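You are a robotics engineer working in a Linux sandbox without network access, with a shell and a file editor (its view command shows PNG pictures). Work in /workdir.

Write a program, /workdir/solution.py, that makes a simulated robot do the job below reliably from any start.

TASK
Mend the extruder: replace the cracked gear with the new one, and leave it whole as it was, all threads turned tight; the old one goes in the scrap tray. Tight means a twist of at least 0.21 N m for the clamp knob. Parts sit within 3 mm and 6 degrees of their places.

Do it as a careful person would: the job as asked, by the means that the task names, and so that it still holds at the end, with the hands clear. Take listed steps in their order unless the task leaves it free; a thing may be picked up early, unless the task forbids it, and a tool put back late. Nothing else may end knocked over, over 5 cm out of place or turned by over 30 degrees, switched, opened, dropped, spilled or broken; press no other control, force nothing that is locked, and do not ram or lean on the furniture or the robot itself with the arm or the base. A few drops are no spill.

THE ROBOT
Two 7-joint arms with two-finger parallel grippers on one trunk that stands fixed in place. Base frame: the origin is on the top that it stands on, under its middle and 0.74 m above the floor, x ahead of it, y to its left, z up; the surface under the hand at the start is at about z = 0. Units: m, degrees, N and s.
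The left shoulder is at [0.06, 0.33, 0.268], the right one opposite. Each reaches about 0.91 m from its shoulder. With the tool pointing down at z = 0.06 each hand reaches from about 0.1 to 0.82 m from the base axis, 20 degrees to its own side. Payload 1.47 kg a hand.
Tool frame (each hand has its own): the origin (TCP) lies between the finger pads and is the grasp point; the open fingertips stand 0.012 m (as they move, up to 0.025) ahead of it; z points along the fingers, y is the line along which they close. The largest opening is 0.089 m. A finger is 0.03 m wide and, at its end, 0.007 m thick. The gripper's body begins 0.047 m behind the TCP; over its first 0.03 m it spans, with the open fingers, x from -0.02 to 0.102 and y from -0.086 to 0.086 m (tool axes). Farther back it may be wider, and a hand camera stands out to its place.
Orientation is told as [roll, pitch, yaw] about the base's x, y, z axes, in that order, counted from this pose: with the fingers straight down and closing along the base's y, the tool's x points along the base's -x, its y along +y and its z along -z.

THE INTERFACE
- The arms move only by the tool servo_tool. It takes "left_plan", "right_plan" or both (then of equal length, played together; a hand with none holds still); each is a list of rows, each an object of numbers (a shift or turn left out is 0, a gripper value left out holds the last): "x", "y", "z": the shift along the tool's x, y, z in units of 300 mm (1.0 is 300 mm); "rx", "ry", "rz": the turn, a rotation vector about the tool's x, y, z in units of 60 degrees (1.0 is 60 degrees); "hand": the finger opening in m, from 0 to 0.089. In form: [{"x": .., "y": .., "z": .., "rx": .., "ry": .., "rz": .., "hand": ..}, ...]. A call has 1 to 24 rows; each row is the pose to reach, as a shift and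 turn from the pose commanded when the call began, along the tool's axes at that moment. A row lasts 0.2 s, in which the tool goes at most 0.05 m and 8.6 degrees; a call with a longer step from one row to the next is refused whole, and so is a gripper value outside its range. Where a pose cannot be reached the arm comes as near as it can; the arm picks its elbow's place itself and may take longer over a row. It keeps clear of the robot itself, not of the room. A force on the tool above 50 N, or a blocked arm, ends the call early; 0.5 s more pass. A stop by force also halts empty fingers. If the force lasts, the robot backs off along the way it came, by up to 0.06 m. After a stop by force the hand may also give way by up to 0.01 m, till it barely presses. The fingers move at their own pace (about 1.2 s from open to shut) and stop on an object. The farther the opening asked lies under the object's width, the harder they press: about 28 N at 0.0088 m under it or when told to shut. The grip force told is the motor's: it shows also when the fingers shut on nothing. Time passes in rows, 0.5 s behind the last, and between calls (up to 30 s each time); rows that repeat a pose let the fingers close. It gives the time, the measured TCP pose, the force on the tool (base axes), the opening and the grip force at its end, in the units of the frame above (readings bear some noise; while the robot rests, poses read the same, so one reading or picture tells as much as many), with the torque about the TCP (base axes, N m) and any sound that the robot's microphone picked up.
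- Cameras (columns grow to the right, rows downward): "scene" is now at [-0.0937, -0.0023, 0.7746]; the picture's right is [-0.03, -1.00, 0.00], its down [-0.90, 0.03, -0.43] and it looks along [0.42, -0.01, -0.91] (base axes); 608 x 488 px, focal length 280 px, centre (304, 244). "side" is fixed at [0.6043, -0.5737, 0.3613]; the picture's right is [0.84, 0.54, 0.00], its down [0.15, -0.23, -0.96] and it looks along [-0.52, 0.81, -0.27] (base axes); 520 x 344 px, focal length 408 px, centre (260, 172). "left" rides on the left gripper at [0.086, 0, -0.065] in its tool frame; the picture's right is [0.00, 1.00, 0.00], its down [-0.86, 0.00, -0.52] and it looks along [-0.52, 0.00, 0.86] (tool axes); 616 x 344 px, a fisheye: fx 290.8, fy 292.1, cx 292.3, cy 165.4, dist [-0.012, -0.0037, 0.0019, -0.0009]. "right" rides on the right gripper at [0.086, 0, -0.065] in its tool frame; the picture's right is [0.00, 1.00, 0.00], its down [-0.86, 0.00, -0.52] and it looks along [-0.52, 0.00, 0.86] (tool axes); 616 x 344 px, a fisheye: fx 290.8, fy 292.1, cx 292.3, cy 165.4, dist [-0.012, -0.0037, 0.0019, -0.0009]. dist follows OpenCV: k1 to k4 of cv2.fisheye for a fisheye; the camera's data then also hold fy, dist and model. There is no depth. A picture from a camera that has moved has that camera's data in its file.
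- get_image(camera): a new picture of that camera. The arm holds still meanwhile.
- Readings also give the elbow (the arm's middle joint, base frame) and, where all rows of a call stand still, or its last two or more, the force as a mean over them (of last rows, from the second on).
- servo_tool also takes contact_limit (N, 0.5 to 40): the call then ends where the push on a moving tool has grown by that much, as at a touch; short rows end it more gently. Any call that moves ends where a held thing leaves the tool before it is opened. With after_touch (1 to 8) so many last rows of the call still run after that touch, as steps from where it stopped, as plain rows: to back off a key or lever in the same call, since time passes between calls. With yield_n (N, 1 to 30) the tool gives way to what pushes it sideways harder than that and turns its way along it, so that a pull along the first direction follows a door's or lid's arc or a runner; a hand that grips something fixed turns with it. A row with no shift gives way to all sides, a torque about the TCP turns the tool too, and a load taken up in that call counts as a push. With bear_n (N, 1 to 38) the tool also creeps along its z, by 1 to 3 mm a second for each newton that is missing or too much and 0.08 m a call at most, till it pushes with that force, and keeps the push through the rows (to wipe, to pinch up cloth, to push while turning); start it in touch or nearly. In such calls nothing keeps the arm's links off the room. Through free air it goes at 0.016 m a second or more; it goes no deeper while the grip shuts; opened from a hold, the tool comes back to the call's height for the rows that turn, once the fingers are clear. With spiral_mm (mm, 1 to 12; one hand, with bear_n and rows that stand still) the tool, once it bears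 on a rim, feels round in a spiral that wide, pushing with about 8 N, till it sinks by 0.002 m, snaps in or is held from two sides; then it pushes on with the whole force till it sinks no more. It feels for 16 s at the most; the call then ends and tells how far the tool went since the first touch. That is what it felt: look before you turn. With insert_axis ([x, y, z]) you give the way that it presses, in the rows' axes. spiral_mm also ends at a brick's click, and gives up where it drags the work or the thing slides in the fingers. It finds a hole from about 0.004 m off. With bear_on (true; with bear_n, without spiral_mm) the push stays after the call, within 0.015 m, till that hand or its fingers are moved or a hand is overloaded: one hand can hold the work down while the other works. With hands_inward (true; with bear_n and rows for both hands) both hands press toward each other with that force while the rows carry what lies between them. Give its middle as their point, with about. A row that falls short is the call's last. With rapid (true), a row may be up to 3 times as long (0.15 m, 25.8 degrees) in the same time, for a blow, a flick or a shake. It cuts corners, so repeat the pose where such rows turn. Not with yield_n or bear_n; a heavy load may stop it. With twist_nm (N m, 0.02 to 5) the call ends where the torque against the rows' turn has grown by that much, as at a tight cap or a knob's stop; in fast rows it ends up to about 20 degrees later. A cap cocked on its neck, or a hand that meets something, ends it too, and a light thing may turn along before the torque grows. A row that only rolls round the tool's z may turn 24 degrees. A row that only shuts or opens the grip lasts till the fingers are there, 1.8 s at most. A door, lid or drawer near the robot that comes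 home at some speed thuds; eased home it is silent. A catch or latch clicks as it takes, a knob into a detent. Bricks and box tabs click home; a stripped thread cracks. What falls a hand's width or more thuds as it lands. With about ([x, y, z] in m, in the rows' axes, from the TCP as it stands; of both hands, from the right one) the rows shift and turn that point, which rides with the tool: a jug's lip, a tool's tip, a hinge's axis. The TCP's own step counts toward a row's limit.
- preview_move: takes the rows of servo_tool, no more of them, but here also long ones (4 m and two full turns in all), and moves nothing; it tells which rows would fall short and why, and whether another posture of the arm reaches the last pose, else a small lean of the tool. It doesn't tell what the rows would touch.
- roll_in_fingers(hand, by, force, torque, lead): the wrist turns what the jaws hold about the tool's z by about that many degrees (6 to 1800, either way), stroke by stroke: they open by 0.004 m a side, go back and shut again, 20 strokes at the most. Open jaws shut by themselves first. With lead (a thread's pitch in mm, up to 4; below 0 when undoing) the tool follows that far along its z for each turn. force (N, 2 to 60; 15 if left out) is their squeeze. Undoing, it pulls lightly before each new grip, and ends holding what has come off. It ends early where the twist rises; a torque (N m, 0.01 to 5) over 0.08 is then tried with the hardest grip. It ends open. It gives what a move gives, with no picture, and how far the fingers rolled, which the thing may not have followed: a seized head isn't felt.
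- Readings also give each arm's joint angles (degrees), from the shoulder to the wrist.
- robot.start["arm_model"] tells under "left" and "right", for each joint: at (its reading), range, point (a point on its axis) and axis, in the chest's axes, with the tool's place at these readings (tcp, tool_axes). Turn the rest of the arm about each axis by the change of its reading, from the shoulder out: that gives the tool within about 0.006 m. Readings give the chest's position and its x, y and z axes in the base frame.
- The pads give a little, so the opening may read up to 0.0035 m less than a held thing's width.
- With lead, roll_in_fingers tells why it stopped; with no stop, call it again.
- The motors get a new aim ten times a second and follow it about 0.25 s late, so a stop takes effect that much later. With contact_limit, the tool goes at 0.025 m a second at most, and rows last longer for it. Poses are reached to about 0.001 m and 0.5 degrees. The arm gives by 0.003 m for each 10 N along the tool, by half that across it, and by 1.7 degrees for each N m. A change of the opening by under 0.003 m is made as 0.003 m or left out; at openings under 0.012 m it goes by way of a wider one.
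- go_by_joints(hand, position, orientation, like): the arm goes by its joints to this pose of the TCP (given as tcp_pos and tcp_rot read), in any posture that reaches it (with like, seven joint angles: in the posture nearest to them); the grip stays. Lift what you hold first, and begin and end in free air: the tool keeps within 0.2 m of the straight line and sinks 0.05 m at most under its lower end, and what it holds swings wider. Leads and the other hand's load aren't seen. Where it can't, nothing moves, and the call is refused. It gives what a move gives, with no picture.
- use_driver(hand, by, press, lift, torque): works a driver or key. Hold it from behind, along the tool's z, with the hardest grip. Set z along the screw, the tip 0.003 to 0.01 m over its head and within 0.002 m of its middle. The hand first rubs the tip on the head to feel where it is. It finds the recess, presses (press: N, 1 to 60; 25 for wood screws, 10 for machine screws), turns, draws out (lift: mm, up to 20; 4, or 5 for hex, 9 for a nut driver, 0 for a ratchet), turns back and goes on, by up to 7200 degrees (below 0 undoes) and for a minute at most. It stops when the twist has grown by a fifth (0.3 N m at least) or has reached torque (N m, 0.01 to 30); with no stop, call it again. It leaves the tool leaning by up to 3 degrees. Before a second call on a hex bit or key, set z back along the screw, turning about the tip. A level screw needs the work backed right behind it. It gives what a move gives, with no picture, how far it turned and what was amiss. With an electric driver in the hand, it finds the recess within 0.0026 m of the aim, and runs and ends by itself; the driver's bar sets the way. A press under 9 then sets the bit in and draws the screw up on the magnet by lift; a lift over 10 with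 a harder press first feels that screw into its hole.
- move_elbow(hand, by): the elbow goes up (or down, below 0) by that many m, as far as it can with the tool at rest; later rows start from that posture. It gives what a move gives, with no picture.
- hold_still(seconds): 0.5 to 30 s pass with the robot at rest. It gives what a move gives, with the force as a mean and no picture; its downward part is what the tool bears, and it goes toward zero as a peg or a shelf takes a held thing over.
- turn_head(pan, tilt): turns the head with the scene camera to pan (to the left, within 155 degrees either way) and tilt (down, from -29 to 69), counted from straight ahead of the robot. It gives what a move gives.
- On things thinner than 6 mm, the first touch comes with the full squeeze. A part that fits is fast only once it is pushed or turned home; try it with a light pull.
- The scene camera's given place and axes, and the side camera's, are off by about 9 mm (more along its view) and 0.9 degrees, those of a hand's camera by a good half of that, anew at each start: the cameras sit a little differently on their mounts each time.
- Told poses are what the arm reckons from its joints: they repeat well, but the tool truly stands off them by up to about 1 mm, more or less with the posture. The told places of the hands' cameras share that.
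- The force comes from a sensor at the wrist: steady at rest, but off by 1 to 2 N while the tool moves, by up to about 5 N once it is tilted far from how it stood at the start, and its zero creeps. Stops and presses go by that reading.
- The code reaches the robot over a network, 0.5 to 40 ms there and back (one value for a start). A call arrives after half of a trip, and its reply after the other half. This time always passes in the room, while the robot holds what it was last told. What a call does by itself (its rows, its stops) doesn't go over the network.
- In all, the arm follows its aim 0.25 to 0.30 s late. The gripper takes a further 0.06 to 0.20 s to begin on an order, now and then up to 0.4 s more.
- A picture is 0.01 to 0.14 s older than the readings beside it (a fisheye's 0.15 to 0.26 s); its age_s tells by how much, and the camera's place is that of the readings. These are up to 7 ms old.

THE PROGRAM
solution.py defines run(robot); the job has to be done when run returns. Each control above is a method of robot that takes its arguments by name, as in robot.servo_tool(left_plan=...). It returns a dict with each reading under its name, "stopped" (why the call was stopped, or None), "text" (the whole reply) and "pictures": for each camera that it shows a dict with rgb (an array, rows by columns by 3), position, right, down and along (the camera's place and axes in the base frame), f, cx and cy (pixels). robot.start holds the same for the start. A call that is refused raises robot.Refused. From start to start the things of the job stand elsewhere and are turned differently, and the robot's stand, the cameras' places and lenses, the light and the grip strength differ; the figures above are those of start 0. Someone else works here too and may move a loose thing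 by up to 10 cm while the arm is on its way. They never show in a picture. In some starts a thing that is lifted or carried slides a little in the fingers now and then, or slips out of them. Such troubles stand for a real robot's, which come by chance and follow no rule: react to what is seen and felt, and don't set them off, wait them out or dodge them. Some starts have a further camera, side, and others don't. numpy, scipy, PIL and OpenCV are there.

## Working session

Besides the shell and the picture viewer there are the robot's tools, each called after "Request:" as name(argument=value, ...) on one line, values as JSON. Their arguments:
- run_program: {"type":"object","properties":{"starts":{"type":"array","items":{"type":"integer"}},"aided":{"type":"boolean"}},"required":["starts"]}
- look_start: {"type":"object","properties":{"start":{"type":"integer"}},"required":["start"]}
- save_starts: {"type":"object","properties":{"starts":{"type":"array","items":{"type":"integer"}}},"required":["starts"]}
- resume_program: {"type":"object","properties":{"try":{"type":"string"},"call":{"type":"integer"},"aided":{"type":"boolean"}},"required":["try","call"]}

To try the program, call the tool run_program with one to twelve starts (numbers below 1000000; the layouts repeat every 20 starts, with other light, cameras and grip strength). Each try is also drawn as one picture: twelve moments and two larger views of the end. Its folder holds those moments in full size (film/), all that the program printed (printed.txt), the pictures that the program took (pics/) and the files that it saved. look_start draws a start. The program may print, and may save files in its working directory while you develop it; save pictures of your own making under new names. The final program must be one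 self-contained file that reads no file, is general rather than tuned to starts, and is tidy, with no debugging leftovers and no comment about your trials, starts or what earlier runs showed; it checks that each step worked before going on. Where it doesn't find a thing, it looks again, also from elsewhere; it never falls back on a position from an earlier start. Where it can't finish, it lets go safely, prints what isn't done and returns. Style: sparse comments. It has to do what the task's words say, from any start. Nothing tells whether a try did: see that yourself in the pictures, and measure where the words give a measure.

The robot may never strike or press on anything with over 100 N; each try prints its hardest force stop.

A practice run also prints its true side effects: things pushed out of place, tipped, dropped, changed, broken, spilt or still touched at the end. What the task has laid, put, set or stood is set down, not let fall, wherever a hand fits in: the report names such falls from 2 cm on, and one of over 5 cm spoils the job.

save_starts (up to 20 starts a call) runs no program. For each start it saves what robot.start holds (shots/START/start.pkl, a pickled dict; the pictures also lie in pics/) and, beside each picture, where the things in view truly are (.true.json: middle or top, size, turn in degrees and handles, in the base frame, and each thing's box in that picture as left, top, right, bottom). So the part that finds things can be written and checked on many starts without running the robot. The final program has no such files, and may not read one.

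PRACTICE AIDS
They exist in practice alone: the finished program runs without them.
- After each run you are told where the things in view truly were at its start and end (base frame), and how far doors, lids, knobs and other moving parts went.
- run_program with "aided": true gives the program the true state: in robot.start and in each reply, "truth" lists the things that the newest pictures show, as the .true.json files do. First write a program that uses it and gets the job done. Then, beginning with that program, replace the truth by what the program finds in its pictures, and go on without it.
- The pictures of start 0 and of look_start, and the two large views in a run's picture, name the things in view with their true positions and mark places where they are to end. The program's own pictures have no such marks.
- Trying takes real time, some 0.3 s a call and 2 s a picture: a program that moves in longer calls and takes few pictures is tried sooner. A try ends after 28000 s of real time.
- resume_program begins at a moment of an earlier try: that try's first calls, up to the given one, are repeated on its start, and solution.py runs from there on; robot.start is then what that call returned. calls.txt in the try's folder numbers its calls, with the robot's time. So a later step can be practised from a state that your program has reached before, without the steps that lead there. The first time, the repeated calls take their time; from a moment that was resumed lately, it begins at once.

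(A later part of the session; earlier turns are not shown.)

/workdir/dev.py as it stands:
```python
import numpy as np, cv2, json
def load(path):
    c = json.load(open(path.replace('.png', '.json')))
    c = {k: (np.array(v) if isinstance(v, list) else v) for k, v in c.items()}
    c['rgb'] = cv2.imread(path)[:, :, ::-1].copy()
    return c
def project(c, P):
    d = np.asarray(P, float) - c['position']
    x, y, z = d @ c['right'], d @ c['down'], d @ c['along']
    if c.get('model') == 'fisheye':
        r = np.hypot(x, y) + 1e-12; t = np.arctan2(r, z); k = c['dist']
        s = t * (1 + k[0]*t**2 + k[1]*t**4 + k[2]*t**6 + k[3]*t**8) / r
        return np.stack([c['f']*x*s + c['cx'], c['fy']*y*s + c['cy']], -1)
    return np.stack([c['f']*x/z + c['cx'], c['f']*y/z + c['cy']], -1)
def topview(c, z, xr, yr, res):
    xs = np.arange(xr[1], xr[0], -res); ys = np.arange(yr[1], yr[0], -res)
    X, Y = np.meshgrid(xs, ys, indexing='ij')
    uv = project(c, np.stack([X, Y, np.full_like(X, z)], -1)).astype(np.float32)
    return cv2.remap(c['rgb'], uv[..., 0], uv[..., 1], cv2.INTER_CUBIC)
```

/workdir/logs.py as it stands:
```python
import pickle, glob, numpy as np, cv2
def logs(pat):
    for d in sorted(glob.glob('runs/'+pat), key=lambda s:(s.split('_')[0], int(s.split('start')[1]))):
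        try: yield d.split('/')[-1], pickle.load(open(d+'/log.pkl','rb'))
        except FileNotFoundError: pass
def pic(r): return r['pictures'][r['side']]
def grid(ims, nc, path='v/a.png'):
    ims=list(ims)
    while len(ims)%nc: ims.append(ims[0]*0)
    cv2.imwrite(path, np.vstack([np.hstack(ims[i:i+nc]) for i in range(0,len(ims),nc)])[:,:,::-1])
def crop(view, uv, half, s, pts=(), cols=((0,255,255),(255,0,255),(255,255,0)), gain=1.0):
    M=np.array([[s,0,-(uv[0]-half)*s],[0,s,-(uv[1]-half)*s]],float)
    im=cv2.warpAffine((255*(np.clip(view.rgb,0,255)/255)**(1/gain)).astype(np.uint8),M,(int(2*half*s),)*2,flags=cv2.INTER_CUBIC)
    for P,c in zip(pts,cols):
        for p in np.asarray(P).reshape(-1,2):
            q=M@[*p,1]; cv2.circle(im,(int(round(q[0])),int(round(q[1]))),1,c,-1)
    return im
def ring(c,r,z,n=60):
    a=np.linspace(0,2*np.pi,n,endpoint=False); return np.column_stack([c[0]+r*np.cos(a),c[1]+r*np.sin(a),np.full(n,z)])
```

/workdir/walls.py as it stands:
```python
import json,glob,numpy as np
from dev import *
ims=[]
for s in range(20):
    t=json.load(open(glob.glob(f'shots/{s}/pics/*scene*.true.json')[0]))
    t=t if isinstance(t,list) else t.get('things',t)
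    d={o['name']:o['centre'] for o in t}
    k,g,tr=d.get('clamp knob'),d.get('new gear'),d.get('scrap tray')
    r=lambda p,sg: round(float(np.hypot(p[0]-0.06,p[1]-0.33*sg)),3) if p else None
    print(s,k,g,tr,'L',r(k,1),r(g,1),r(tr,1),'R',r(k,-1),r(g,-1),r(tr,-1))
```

Request:
run_program(starts=[4], aided=true)

```text
start 4: the program ran to its end; ended at 185 s after 279 calls; force stops 0; side effects: none; picture: runs/022_start4/film.png
truly, at the start (base frame, m): new gear middle [0.389, -0.047, 0.012], turned 151.0 degrees; gear guard middle [0.32, 0.089, 0.088], turned -90.0 degrees; clamp knob middle [0.32, 0.068, 0.099], turned -90.0 degrees; cracked gear middle [0.32, 0.068, 0.072], turned -82.0 degrees; scrap top [0.33, 0.28, 0.004], turned -90.0 degrees; scrap tray middle [0.33, 0.28, 0.014], turned -90.0 degrees; wireless module middle [0.375, -0.26, 0.007], turned -84.0 degrees; stepper driver middle [0.31, -0.265, 0.012], turned 90.0 degrees; stepper driver middle [0.37, -0.325, 0.012], turned -78.0 degrees; stepper driver middle [0.31, -0.325, 0.012], turned -98.0 degrees; stepper driver middle [0.25, -0.265, 0.012], turned 0.0 degrees; stepper driver middle [0.25, -0.325, 0.012], turned -90.0 degrees
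truly, at the end (base frame, m): new gear middle [0.389, -0.047, 0.012], turned 151.0 degrees; gear guard middle [0.32, 0.089, 0.088], turned -90.0 degrees; clamp knob middle [0.32, 0.068, 0.099], turned -90.0 degrees; cracked gear middle [0.32, 0.068, 0.072], turned -82.0 degrees; scrap top [0.33, 0.28, 0.004], turned -90.0 degrees
```

```bash
cd /workdir && sed -i "s/d={o\['name'\]:o\['centre'\] for o in t}/d={o['name']:o.get('centre') for o in t}/" walls.py && python3 walls.py; cat runs/022_start4/printed.txt | head; python3 - <<'EOF'
import pickle
P=pickle.load(open('runs/022_start4/probe.pkl','rb'))
print(len(P))
for p in P[:3]: print(p['text'][:900]); print(p['keys'].keys()); print()
EOF
```

```text
0 [0.27, 0.018, 0.099] [0.21, -0.185, 0.012] [0.28, 0.23, 0.014] L 0.376 0.536 0.242 R 0.406 0.209 0.602
1 [0.27, -0.132, 0.099] [0.277, -0.291, 0.012] [0.28, 0.08, 0.014] L 0.507 0.658 0.333 R 0.289 0.22 0.465
2 [0.22, -0.032, 0.099] [0.176, -0.201, 0.012] [0.23, 0.18, 0.014] L 0.396 0.544 0.227 R 0.338 0.173 0.538
3 [0.27, -0.082, 0.099] [0.133, -0.007, 0.012] [0.28, 0.13, 0.014] L 0.462 0.345 0.297 R 0.325 0.331 0.51
4 [0.32, 0.068, 0.099] [0.389, -0.047, 0.012] [0.33, 0.28, 0.014] L 0.369 0.5 0.275 R 0.475 0.434 0.667
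5 [0.27, 0.018, 0.099] [0.263, -0.199, 0.012] [0.28, 0.23, 0.014] L 0.376 0.567 0.242 R 0.406 0.242 0.602
6 [0.22, -0.082, 0.099] [0.252, -0.201, 0.012] [0.23, 0.13, 0.014] L 0.442 0.565 0.262 R 0.295 0.231 0.49
7 [0.32, -0.132, 0.099] [0.439, 0.0, 0.012] [0.33, 0.08, 0.014] L 0.53 0.503 0.368 R 0.327 0.503 0.491
8 [0.32, 0.018, 0.099] [0.424, -0.035, 0.012] [0.33, 0.23, 0.014] L 0.406 0.515 0.288 R 0.434 0.469 0.622
9 [0.32, -0.032, 0.099] [0.179, -0.073, 0.012] [0.33, 0.18, 0.014] L 0.446 0.42 0.309 R 0.395 0.283 0.577
10 [0.27, -0.082, 0.099] [0.4, -0.147, 0.012] [0.28, 0.13, 0.014] L 0.462 0.586 0.297 R 0.325 0.386 0.51
11 [0.32, 0.068, 0.099] [0.318, -0.102, 0.012] [0.33, 0.28, 0.014] L 0.369 0.503 0.275 R 0.475 0.344 0.667
12 [0.23, 0.082, 0.099] [0.383, -0.005, 0.012] [0.22, -0.13, 0.014] L 0.301 0.465 0.487 R 0.446 0.458 0.256
13 [0.32, 0.068, 0.099] [0.195, 0.026, 0.012] [0.33, 0.28, 0.014] L 0.369 0.333 0.275 R 0.475 0.381 0.667
14 [0.32, -0.082, 0.099] [0.267, -0.219, 0.012] [0.33, 0.13, 0.014] L 0.487 0.587 0.336 R 0.359 0.235 0.533
15 [0.27, -0.032, 0.099] [0.39, 0.06, 0.012] [0.28, 0.18, 0.014] L 0.419 0.426 0.266 R 0.365 0.511 0.555
16 [0.32, -0.082, 0.099] [0.121, 0.026, 0.012] [0.33, 0.13, 0.014] L 0.487 0.31 0.336 R 0.359 0.361 0.533
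17 [0.22, -0.032, 0.099] [0.221, -0.234, 0.012] [0.23, 0.18, 0.014] L 0.396 0.587 0.227 R 0.338 0.187 0.538
18 [0.32, -0.082, 0.099] [0.391, -0.209, 0.012] [0.33, 0.13, 0.014] L 0.487 0.633 0.336 R 0.359 0.352 0.533
19 [0.27, 0.018, 0.099] [0.329, -0.084, 0.012] [0.28, 0.23, 0.014] L 0.376 0.494 0.242 R 0.406 0.365 0.602
180
left hand would fall short: row 14, 15, 16, 17, 18, 19, 20, 21, 22, 23, 24 (row 14: the arm would meet the other arm; short by 0.009 m and 0.0 degrees; no clear posture reaches the last pose from here)
dict_keys(['stopped', 'text', 'left hand would fall short'])

left hand would fall short: row 17, 18, 19, 20, 21, 22, 23, 24 (row 17: the arm would meet the robot's body; short by 0.005 m and 0.0 degrees; no clear posture reaches the last pose from here)
dict_keys(['stopped', 'text', 'left hand would fall short'])

left hand would fall short: row 12, 13, 14, 15, 16, 17, 18, 19, 20, 21, 22, 23, 24 (row 12: the arm would meet the other arm; short by 0.007 m and 0.0 degrees; no clear posture reaches the last pose from here)
dict_keys(['stopped', 'text', 'left hand would fall short'])
```

```bash
cd /workdir && cat > pr.py <<'EOF'
import pickle,re,numpy as np, itertools
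P=pickle.load(open('runs/022_start4/probe.pkl','rb'))
rs=np.arange(0.29,0.05,-0.01)
for key,g in itertools.groupby(sorted(P,key=lambda p:(p['side'],p['name'],p['d'],-p['z'])),key=lambda p:(p['side'],p['name'],p['d'],p['z'])):
    s=[]
    for p in g:
        m=re.search(r'row (\d+): (.*?);.*?short by ([\d.]+) m and ([\d.]+)',p['text'])
        cam=(p['yaw']+180-(p['d']+180)+180)%360-180   # camera direction relative to the direction towards the obstacle
        if m: s.append('%4d:%3d%s'%(cam,1000*(rs[int(m[1])-1]+float(m[3])),{'the arm would meet the other arm':'a',"the arm would meet the robot's body":'b'}.get(m[2],'?'+m[2])))
        else: s.append('%4d: ok '%cam)
    print(key,' '.join(s))
EOF
python3 pr.py
```

```text
('left', 'column', 25, 0.19)  -47:168a  -15:186a   17:169a   49:150a   82:164a  114:141a  147:134a  179:134a -147:137a
('left', 'column', 25, 0.03)  -47:134b  -15:173b   17:175b   49:131b   82:164b  114:155b  147:120a  179:125b -147:124b
('left', 'column', 50, 0.19)  -75:167a  -43:204a  -10:215a   21:169a   54:189a   86:180a  119:157a  151:156a -175:149a
('left', 'column', 50, 0.03)  -75:159b  -43:134a  -10:171b   21:168b   54:134a   86:159b  119:149b  151:134a -175:128a
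('left', 'column', 70, 0.19) -101:212a  -69:173a  -36:221a   -4:235a   28:174a   60:208a   93:201a  125:178a  158:180a
('left', 'column', 70, 0.03) -101:160a  -69:160a  -36:160a   -4:170a   28:160a   60:160a   93:160a  125:160a  158:160a
('left', 'mast', -45, 0.19)   17: 68b   50: ok    82:239a  115:171a  147: ok  -179: ok  -147: ok  -114: ok   -82: ok 
('left', 'mast', -45, 0.03)   17:111b   50: 68b   82: 91b  115: 93b  147: 73b -179: ok  -147: ok  -114: 83b  -82: 98b
('left', 'mast', 0, 0.19)  -13: ok    19: ok    51: ok    84: ok   116: ok   149: ok  -178: ok  -145: ok  -113: ok 
('left', 'mast', 0, 0.03)  -13: 96b   19: 94b   51: 74b   84: 92b  116: 81b  149: ok  -178: ok  -145: ok  -113: 83b
('right', 'column', -70, 0.19) -158:185a -125:180a  -93:208a  -60:209a  -28:176a    4:239a   36:221a   69:179a  101:214a
('right', 'column', -70, 0.03) -158:164a -125:164a  -93:164a  -60:164a  -28:164a    4:170a   36:164a   69:164a  101:164a
('right', 'column', -50, 0.19)  175:150a -151:156a -119:155a  -86:179a  -54:189a  -21:169a   10:214a   43:204a   75:167a
('right', 'column', -50, 0.03)  175:134a -151:134a -119:149b  -86:159b  -54:134a  -21:169b   10:171b   43:134a   75:159b
('right', 'column', -25, 0.19)  147:137a -179:134a -147:134a -114:141a  -82:164a  -49:150a  -17:169a   15:186a   47:168a
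('right', 'column', -25, 0.03)  147:125b -179:125b -147:120a -114:157b  -82:164b  -49:131a  -17:177b   15:173b   47:134b
('right', 'mast', 0, 0.19)  113: ok   145: ok   178: ok  -149: ok  -116: ok   -84: ok   -51: ok   -19: ok    13: ok 
('right', 'mast', 0, 0.03)  113: 83b  145: ok   178: ok  -149: ok  -116: 82b  -84: 92b  -51: 74b  -19: 95b   13: 98b
('right', 'mast', 45, 0.19)   82: ok   114: ok   147: ok   179: ok  -147: ok  -115:185a  -82:250a  -50: ok   -17: 68b
('right', 'mast', 45, 0.03)   82: 99b  114: 83b  147: ok   179: ok  -147: 74b -115: 93b  -82: 93b  -50: 68b  -17:111b
```

```bash
cd /workdir && python3 - <<'EOF'
from p1 import *
from logs import *
from dev import topview
ims=[]
for n,L in logs('021_start*'):
    if n.split('start')[1] not in ('1','2','4','6','7','12'): continue
    c=dict(L[0]['pic']); c={k:(np.array(v) if isinstance(v,list) else v) for k,v in c.items()}
    im=topview(c,0.0,(-0.3,0.9),(-0.9,0.9),0.0036).copy()
    for y in np.arange(-0.8,0.9,0.1):
        x=int((0.9-y)/0.0036); cv2.line(im,(x,0),(x,8),(255,0,0),1); cv2.putText(im,'%.0f'%(y*10),(x-5,20),0,0.35,(255,255,255),1)
    for x in np.arange(-0.2,0.9,0.1):
        y=int((0.9-x)/0.0036); cv2.line(im,(0,y),(8,y),(255,0,0),1); cv2.putText(im,'%.0f'%(x*10),(10,y+4),0,0.35,(255,255,255),1)
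    cv2.putText(im,n,(150,320),0,0.5,(255,255,0),1)
    ims.append(im)
grid(ims,3)
EOF
```

```text
(no output)
```

View /workdir/v/a.png

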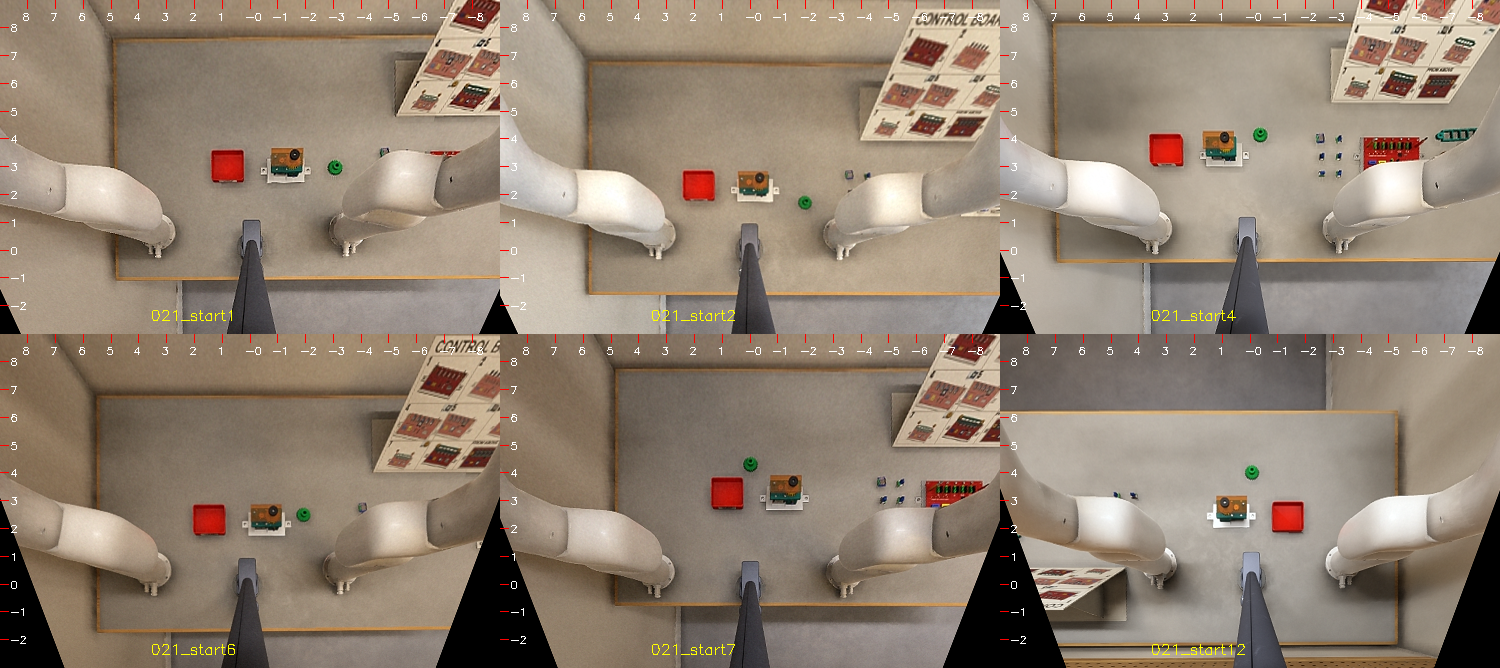

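```bash
cd /workdir && for s in 1 3 4 5 8 9 10 11 12; do echo == $s; grep -E "hold|bear|HITCH|STOP|rolled|MISS|grip.*guard" runs/021_start$s/trace.txt | grep -v "twist at the wrist" | cut -c1-170; done
```

```text
== 1
126 177.3 grip 0.052 27.1 [ 0.3  0.2 23.7] yaw 90 0.91 guard at [ 270.1 -111.4   84. ] yaw 89.9 lean 0.0 | err [ 0.1 -0.4  0. ] yaw 179.9 tilt 0
200 277.3 hold [-0.2  0.3 37.3] 0.81 new gear at [ 269.6 -133.4  116.9] yaw 7.2 lean 0.2 | err [-0.4  0.6 -1.7] yaw -0.8 tilt 0
203 284.7    bear -> [ 271.2 -133.6  119.4] [0.2, 1.1, 5.7]
204 288.6    bear -> [ 271.1 -133.6  119.1] [-0.5, -0.2, 5.7]
205 293.0 STOP servo_tool stopped in row 6 (left hand): it sank and bears again, or is held from two sides; the commanded pose is now the measured one
205 293.0    bear -> [ 270.3 -131.3   95.8] [-0.3, 0.4, 0.3]
233 326.7 grip 0.052 27.5 [-0.  -0.3 23.2] yaw 120 1.16 guard at [ 408.1 -191.8    0.3] yaw 119.7 lean 0.0 | err [0.1 0.2 0.3] yaw 179.7 tilt 0
237 331.0 hold [ 0.2  0.2 23.9] 0.85 guard at [ 270.  -110.6  116.7] yaw 89.8 lean 1.0 | err [ 0.  -0.6 -0.3] yaw 179.8 tilt 0
239 336.3    bear -> [ 270.4 -111.5  107.4] [0.1, 0.4, 0.3]
264 362.0 HITCH the knob is no longer where it was ['run', 'persist', 'fasten', 'put_on', 'pick']
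275 372.9 inspect left 0.0 ('MISS', 'knob', array([ 0.376, -0.084, -0.001]), array([ 0.45009322, -0.04086981,  0.00363349]), {'name': 'clamp knob', 'centre': [0.452, -0.0
297 398.7 hold [ 0.7  0.5 27. ] 1.17 knob at [ 270.1 -132.6  119.2] yaw -0.1 lean 0.4 | err [ 0.1 -0.6  0.2] yaw -6.1 tilt 0
378 542.9    rolled 10.0
== 3
128 180.5 grip 0.0521 27.0 [ 0.  -0.1 24. ] yaw -90 1.11 guard at [269.7 -60.3  83.8] yaw 90.0 lean 0.0 | err [-0.3  0.7 -0.2] yaw 180.0 tilt 0
202 280.1 hold [-0.7 -0.3 36.8] 0.66 new gear at [269.1 -81.1 117.4] yaw -7.1 lean 1.4 | err [-2.1  0.1 -0.2] yaw 0.9 tilt 0
205 287.3    bear -> [269.  -82.5 114.3] [0.2, 0.8, -0.1]
206 291.3    bear -> [269.4 -82.5  97.9] [-0.8, 1.9, 3.4]
234 322.3 grip 0.0521 26.8 [ 0.   0.4 23.9] yaw -90 1.11 guard at [430.2 -61.5  -0.1] yaw 89.8 lean 0.0 | err [-0.8  0.5 -0.1] yaw 179.8 tilt 0
238 326.7 hold [-0.5  0.6 23.8] 0.9 guard at [269.8 -59.2 118.4] yaw 89.8 lean 0.3 | err [-0.2 -0.2  0.4] yaw 179.8 tilt 0
241 331.7    bear -> [269.1 -60.  113.3] [0.6, 0.0, -0.7]
242 335.7    bear -> [269.7 -60.  107.7] [-1.4, -3.3, 6.6]
274 373.9 hold [ 0.5 -0.3 25.9] 1.14 knob at [269.1 -81.1 118.5] yaw -0.2 lean 1.3 | err [-1.7 -0.  -0.5] yaw -0.2 tilt 0
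355 524.6    rolled 20.0
== 4
126 176.8 grip 0.052 27.0 [ 0.  -0.4 23.7] yaw 90 0.9 guard at [320.   89.4  83.9] yaw 89.8 lean 0.0 | err [ 0.   0.4 -0.1] yaw 179.8 tilt 0
200 274.4 hold [-0.1 -0.2 37. ] 0.78 new gear at [320.5  68.  117.2] yaw 7.0 lean 0.5 | err [-0.5  1.1 -1.4] yaw 0.0 tilt 0
203 281.6    bear -> [320.7  66.8 119.2] [0.0, 0.1, 5.6]
204 285.6    bear -> [319.6  68.4 107.5] [-2.4, 0.2, 0.4]
205 288.9 STOP servo_tool stopped in row 6 (left hand): it sank and bears again, or is held from two sides; the commanded pose is now the measured one
205 288.9    bear -> [318.7  68.6  95.6] [-0.2, 0.1, 1.7]
233 320.6 grip 0.052 27.2 [ 0.1  0.3 23.8] yaw 60 1.18 guard at [240.2 -49.9   0. ] yaw 60.0 lean 0.0 | err [0.2 0.1 0. ] yaw 180.0 tilt 0
237 324.3 hold [ 0.5  0.2 25.6] 0.82 guard at [319.9  89.3 116. ] yaw 90.6 lean 3.3 | err [-0.1  0.6 -2.1] yaw -179.4 tilt 0
239 329.8    bear -> [320.1  90.1 108.2] [-0.1, -0.2, 0.3]
271 362.5 hold [-0.1 -0.2 26.1] 1.15 knob at [320.8  67.4 119.1] yaw 0.0 lean 0.5 | err [-0.2  0.4 -0.9] yaw -2.0 tilt 1
352 506.3    rolled 90.0
358 529.8    rolled 90.0
364 547.0    rolled 1.0
== 5
126 178.0 grip 0.0519 27.8 [-0.4  0.1 24.1] yaw 90 0.94 guard at [270.9  42.   84. ] yaw 89.9 lean 0.0 | err [0.9 3.  0. ] yaw 179.9 tilt 0
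129 183.2 STOP servo_tool stopped in row 5 (left hand): the held thing left the tool; the commanded pose is now the measured one
129 183.2 HITCH the guard left the fingers ['carry', 'move', 'g', 'play', 'check_hold']
140 194.6 inspect left 0.12 ('MISS', 'guard', array([0.271, 0.042, 0.084]), array([ 0.38302761, -0.0805039 ,  0.        ]), {'name': 'gear guard', 'centre': [0.385, -0.08
207 279.8 hold [ 0.  -0.3 35.8] 0.77 new gear at [271.8  17.9 118.1] yaw -9.4 lean 0.6 | err [-0.1  2.  -0.5] yaw -1.4 tilt 1
210 286.6    bear -> [270.3  19.2 113.6] [-0.1, -0.5, 0.1]
211 290.6    bear -> [269.5  19.   96.9] [-0.9, -2.9, 2.1]
239 321.4 grip 0.0519 26.6 [-0.3 -0.  23.5] yaw 131 1.17 guard at [385.7 -83.4   0. ] yaw 131.2 lean 0.0 | err [0.7 0.6 0. ] yaw -179.8 tilt 0
243 325.5 hold [-0.7 -0.  23.1] 0.84 guard at [270.6  40.1 118. ] yaw 89.6 lean 0.4 | err [0.5 1.2 1. ] yaw 179.6 tilt 0
277 364.4 hold [ 0.3 -0.4 26.2] 1.15 knob at [271.6  18.3 119.1] yaw 0.1 lean 0.7 | err [0.7 1.2 0.1] yaw -1.9 tilt 0
358 511.3    rolled 10.0
== 8
127 173.9 grip 0.052 27.1 [-0.2  0.6 23.5] yaw -90 1.1 guard at [320.7  39.   84.1] yaw 89.7 lean 0.0 | err [0.7 0.  0.1] yaw 179.7 tilt 0
201 269.9 hold [-0.8  0.1 37.5] 0.81 new gear at [319.5  18.4 116.3] yaw -7.8 lean 0.4 | err [-0.5 -0.6 -1.3] yaw 0.2 tilt 1
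204 277.2    bear -> [320.5  17.7 113.6] [-0.1, 0.4, 0.1]
205 281.2    bear -> [320.8  17.6  98.4] [0.0, -0.5, 3.8]
233 313.5 grip 0.052 26.7 [-0.2 -0.  23.7] yaw -91 1.13 guard at [474.8  78.7   0.1] yaw 89.4 lean 0.0 | err [ 0.8 -0.3  0.1] yaw 179.4 tilt 0
237 317.4 hold [ 0.1  1.1 23.3] 0.96 guard at [321.4  39.4 117.8] yaw 89.0 lean 0.2 | err [ 0.5 -0.6  0.8] yaw 179.0 tilt 0
239 322.5    bear -> [319.4  39.4 108.1] [-0.1, 0.0, 0.4]
271 355.4 hold [ 0.2  0.7 25.8] 1.21 knob at [320.3  18.3 118.8] yaw -9.3 lean 0.9 | err [ 1.2  0.4 -0.2] yaw -0.3 tilt 0
352 503.9    rolled 90.0
358 521.1    rolled 0.0
== 9
126 173.4 grip 0.0518 27.3 [-0.2 -0.  23.9] yaw 90 0.94 guard at [320.5 -10.4  84. ] yaw 89.6 lean 0.0 | err [ 0.5  0.6 -0. ] yaw 179.6 tilt 0
200 268.0 hold [-0.5  0.5 36.8] 0.55 new gear at [321.2 -31.8 116.6] yaw 8.1 lean 1.0 | err [ 1.3  0.4 -1. ] yaw 0.1 tilt 0
203 275.1    bear -> [320.5 -32.3 109.2] [0.8, -0.1, 0.2]
204 279.0    bear -> [320.2 -32.3  96.7] [-1.1, 0.7, 4.6]
232 312.7 grip 0.0518 26.5 [ 0.4  0.1 23.9] yaw 119 1.14 guard at [ 401.6 -150.6    0.3] yaw 119.4 lean 0.0 | err [0.6 0.4 0.3] yaw 179.4 tilt 0
236 316.4 hold [ 0.6 -0.1 25.3] 0.81 guard at [320.5 -10.4 116. ] yaw 89.8 lean 1.9 | err [ 0.5  0.8 -1. ] yaw 179.8 tilt 0
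270 355.9 hold [-0.  -0.4 26.5] 1.18 knob at [321.  -31.5 118.7] yaw -0.4 lean 0.5 | err [ 0.1  0.5 -0.3] yaw -0.4 tilt 0
351 496.6    rolled 90.0
357 510.5    rolled 90.0
363 527.7    rolled 1.0
== 10
126 169.9 grip 0.0519 27.2 [ 0.3  0.3 23.8] yaw -90 1.13 guard at [271.2 -60.4  84.2] yaw 89.5 lean 0.0 | err [1.2 0.6 0.2] yaw 179.5 tilt 0
200 267.8 hold [-1.6  0.1 36.7] 0.7 new gear at [270.2 -82.8 117.3] yaw -8.8 lean 1.1 | err [ 0.  -0.9 -1.3] yaw -0.8 tilt 0
203 274.8    bear -> [271.  -81.8 115.5] [-0.5, 0.0, 0.5]
204 278.8    bear -> [271.7 -81.2  98. ] [0.0, -1.1, 2.9]
232 311.5 grip 0.0519 27.5 [ 0.1 -0.3 24. ] yaw -91 1.13 guard at [426.5 -20.6   0.6] yaw 89.2 lean 0.0 | err [1.5 0.4 0.6] yaw 179.2 tilt 0
236 315.8 hold [ 0.4  1.4 23.8] 0.95 guard at [272.9 -60.3 118.6] yaw 88.9 lean 0.3 | err [1.9 0.7 0.6] yaw 178.9 tilt 0
270 356.8 hold [ 0.1  0.5 25.7] 1.08 knob at [269.7 -80.6 119.8] yaw -11.5 lean 1.1 | err [ 2.6  0.5 -0.2] yaw 1.5 tilt 0
351 505.3    rolled 1.0
== 11
126 178.9 grip 0.0521 27.0 [ 0.2  0.  23.9] yaw 90 0.89 guard at [320.1  90.1  84. ] yaw 89.9 lean 0.0 | err [0.1 1.1 0. ] yaw 179.9 tilt 0
200 277.7 hold [ 0.1  0.  36.5] 0.83 new gear at [321.4  69.4 117.7] yaw -8.2 lean 0.4 | err [-0.7  1.5 -0.9] yaw -0.2 tilt 0
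203 285.0    bear -> [319.8  69.3 108.1] [-0.9, -0.6, 0.5]
204 289.0    bear -> [319.8  68.4  95.4] [-1.9, -2.2, 1.4]
232 321.5 grip 0.0521 27.0 [ 0.   0.1 23.7] yaw 90 1.18 guard at [161.2  88.7   0.2] yaw 89.5 lean 0.0 | err [0.2 0.7 0.2] yaw 179.5 tilt 0
236 326.0 hold [ 0.1 -0.2 24.8] 0.77 guard at [319.9  90.4 117.5] yaw 90.1 lean 1.8 | err [-0.1  0.5 -0.5] yaw -179.9 tilt 0
270 365.4 hold [-0.3 -0.2 26. ] 1.16 knob at [320.9  68.8 119.3] yaw 0.0 lean 0.7 | err [-0.1  0.8 -0.7] yaw -2.0 tilt 0
351 519.4    rolled 9.0
== 12
126 173.4 grip 0.0526 27.2 [ 0.4  0.1 23.8] yaw 91 1.16 guard at [230.4  60.8  84.1] yaw -89.4 lean 0.0 | err [ 0.4 -0.2  0.1] yaw -179.4 tilt 0
200 269.5 hold [-0.7  0.1 37.7] 0.6 new gear at [230.9  81.1 116.8] yaw 8.4 lean 1.0 | err [-0.2  0.2 -1.8] yaw 0.4 tilt 0
203 276.6    bear -> [230.6  81.2 113.2] [-0.3, 0.9, -0.8]
204 280.6    bear -> [231.4  81.   95.7] [1.3, 2.5, 5.0]
232 312.4 grip 0.0518 27.5 [-0.5  0.1 23.8] yaw 120 1.15 guard at [423.2 112.7   0.1] yaw -59.6 lean 0.0 | err [ 0.2 -0.3  0.1] yaw -179.6 tilt 0
236 316.3 hold [-1.1 -0.1 23.6] 0.91 guard at [230.9  61.2 118.5] yaw -89.5 lean 0.3 | err [-0.1  0.1  0.5] yaw -179.5 tilt 0
238 321.4    bear -> [230.4  59.3 108.2] [-0.3, 0.7, -0.6]
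270 355.0 hold [ 0.1  0.4 26.3] 1.12 knob at [230.8  82.  118.7] yaw -129.9 lean 0.4 | err [-0.1 -0.  -0.3] yaw 6.1 tilt 0
350 502.4    rolled 9.0
```

```bash
cd /workdir && grep -v "knob z" runs/021_start5/trace.txt | cut -c1-170 | sed -n 5,12p; grep -A8 -B4 HITCH runs/021_start5/trace.txt | cut -c1-170
```

```text
116 163.4 inspect left 1.39 guard at [271.2  39.7  84.2] yaw 89.8 lean 0.0 | err [1.2 0.7 0.2] yaw 179.8 tilt 0
126 178.0 grip 0.0519 27.8 [-0.4  0.1 24.1] yaw 90 0.94 guard at [270.9  42.   84. ] yaw 89.9 lean 0.0 | err [0.9 3.  0. ] yaw 179.9 tilt 0
129 183.2 STOP servo_tool stopped in row 5 (left hand): the held thing left the tool; the commanded pose is now the measured one
129 183.2 HITCH the guard left the fingers ['carry', 'move', 'g', 'play', 'check_hold']
140 194.6 inspect left 0.12 ('MISS', 'guard', array([0.271, 0.042, 0.084]), array([ 0.38302761, -0.0805039 ,  0.        ]), {'name': 'gear guard', 'centre': [0.385, -0.08
148 203.1 inspect left 1.34 guard at [385.9 -83.3  -0.5] yaw 131.2 lean 0.0 | err [ 0.9  0.7 -0.5] yaw -179.8 tilt 0
156 209.9 inspect left 0.75 cracked gear at [270.8  18.8  60.7] yaw 97.1 lean 0.0 | err [0.8 0.8 0.1] yaw -0.9 tilt 0
166 227.6 grip 0.0228 28.3 [-0.5 -0.3 36.1] yaw 94 0.84 cracked gear at [270.9  19.2  60.7] yaw 97.3 lean 0.0 | err [0.9 1.2 0.1] yaw -0.7 tilt 0
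108 154.5 inspect left 1.27 knob at [431.6  39.3  -1.6] yaw -99.7 lean 0.0 | err [ 0.6  0.3 -1.6] yaw 3.3 tilt 0
116 163.4 inspect left 1.39 guard at [271.2  39.7  84.2] yaw 89.8 lean 0.0 | err [1.2 0.7 0.2] yaw 179.8 tilt 0
126 178.0 grip 0.0519 27.8 [-0.4  0.1 24.1] yaw 90 0.94 guard at [270.9  42.   84. ] yaw 89.9 lean 0.0 | err [0.9 3.  0. ] yaw 179.9 tilt 0
129 183.2 STOP servo_tool stopped in row 5 (left hand): the held thing left the tool; the commanded pose is now the measured one
129 183.2 HITCH the guard left the fingers ['carry', 'move', 'g', 'play', 'check_hold']
140 194.6 inspect left 0.12 ('MISS', 'guard', array([0.271, 0.042, 0.084]), array([ 0.38302761, -0.0805039 ,  0.        ]), {'name': 'gear guard', 'centre': [0.385, -0.08
148 203.1 inspect left 1.34 guard at [385.9 -83.3  -0.5] yaw 131.2 lean 0.0 | err [ 0.9  0.7 -0.5] yaw -179.8 tilt 0
156 209.9 inspect left 0.75 cracked gear at [270.8  18.8  60.7] yaw 97.1 lean 0.0 | err [0.8 0.8 0.1] yaw -0.9 tilt 0
166 227.6 grip 0.0228 28.3 [-0.5 -0.3 36.1] yaw 94 0.84 cracked gear at [270.9  19.2  60.7] yaw 97.3 lean 0.0 | err [0.9 1.2 0.1] yaw -0.7 tilt 0
176 244.2 let go at [282.  231.8  40.8]
185 252.8 inspect left 0.6 cracked gear at [281.6 231.8   3.8] yaw 97.3 lean 0.0 | err [ 0.6  0.8 -0.8] yaw -1.7 tilt 0
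193 261.6 inspect left 1.01 new gear at [ 264.4 -197.9   -0.8] yaw -7.1 lean 0.0 | err [ 1.4  1.1 -1.4] yaw -0.1 tilt 0
203 275.1 grip 0.0228 27.7 [ 0.2  0.2 35.7] yaw 121 1.22 new gear at [ 263.8 -197.4   -0.7] yaw -7.7 lean 0.0 | err [ 0.8  1.6 -1.3] yaw -0.7 tilt 0
```

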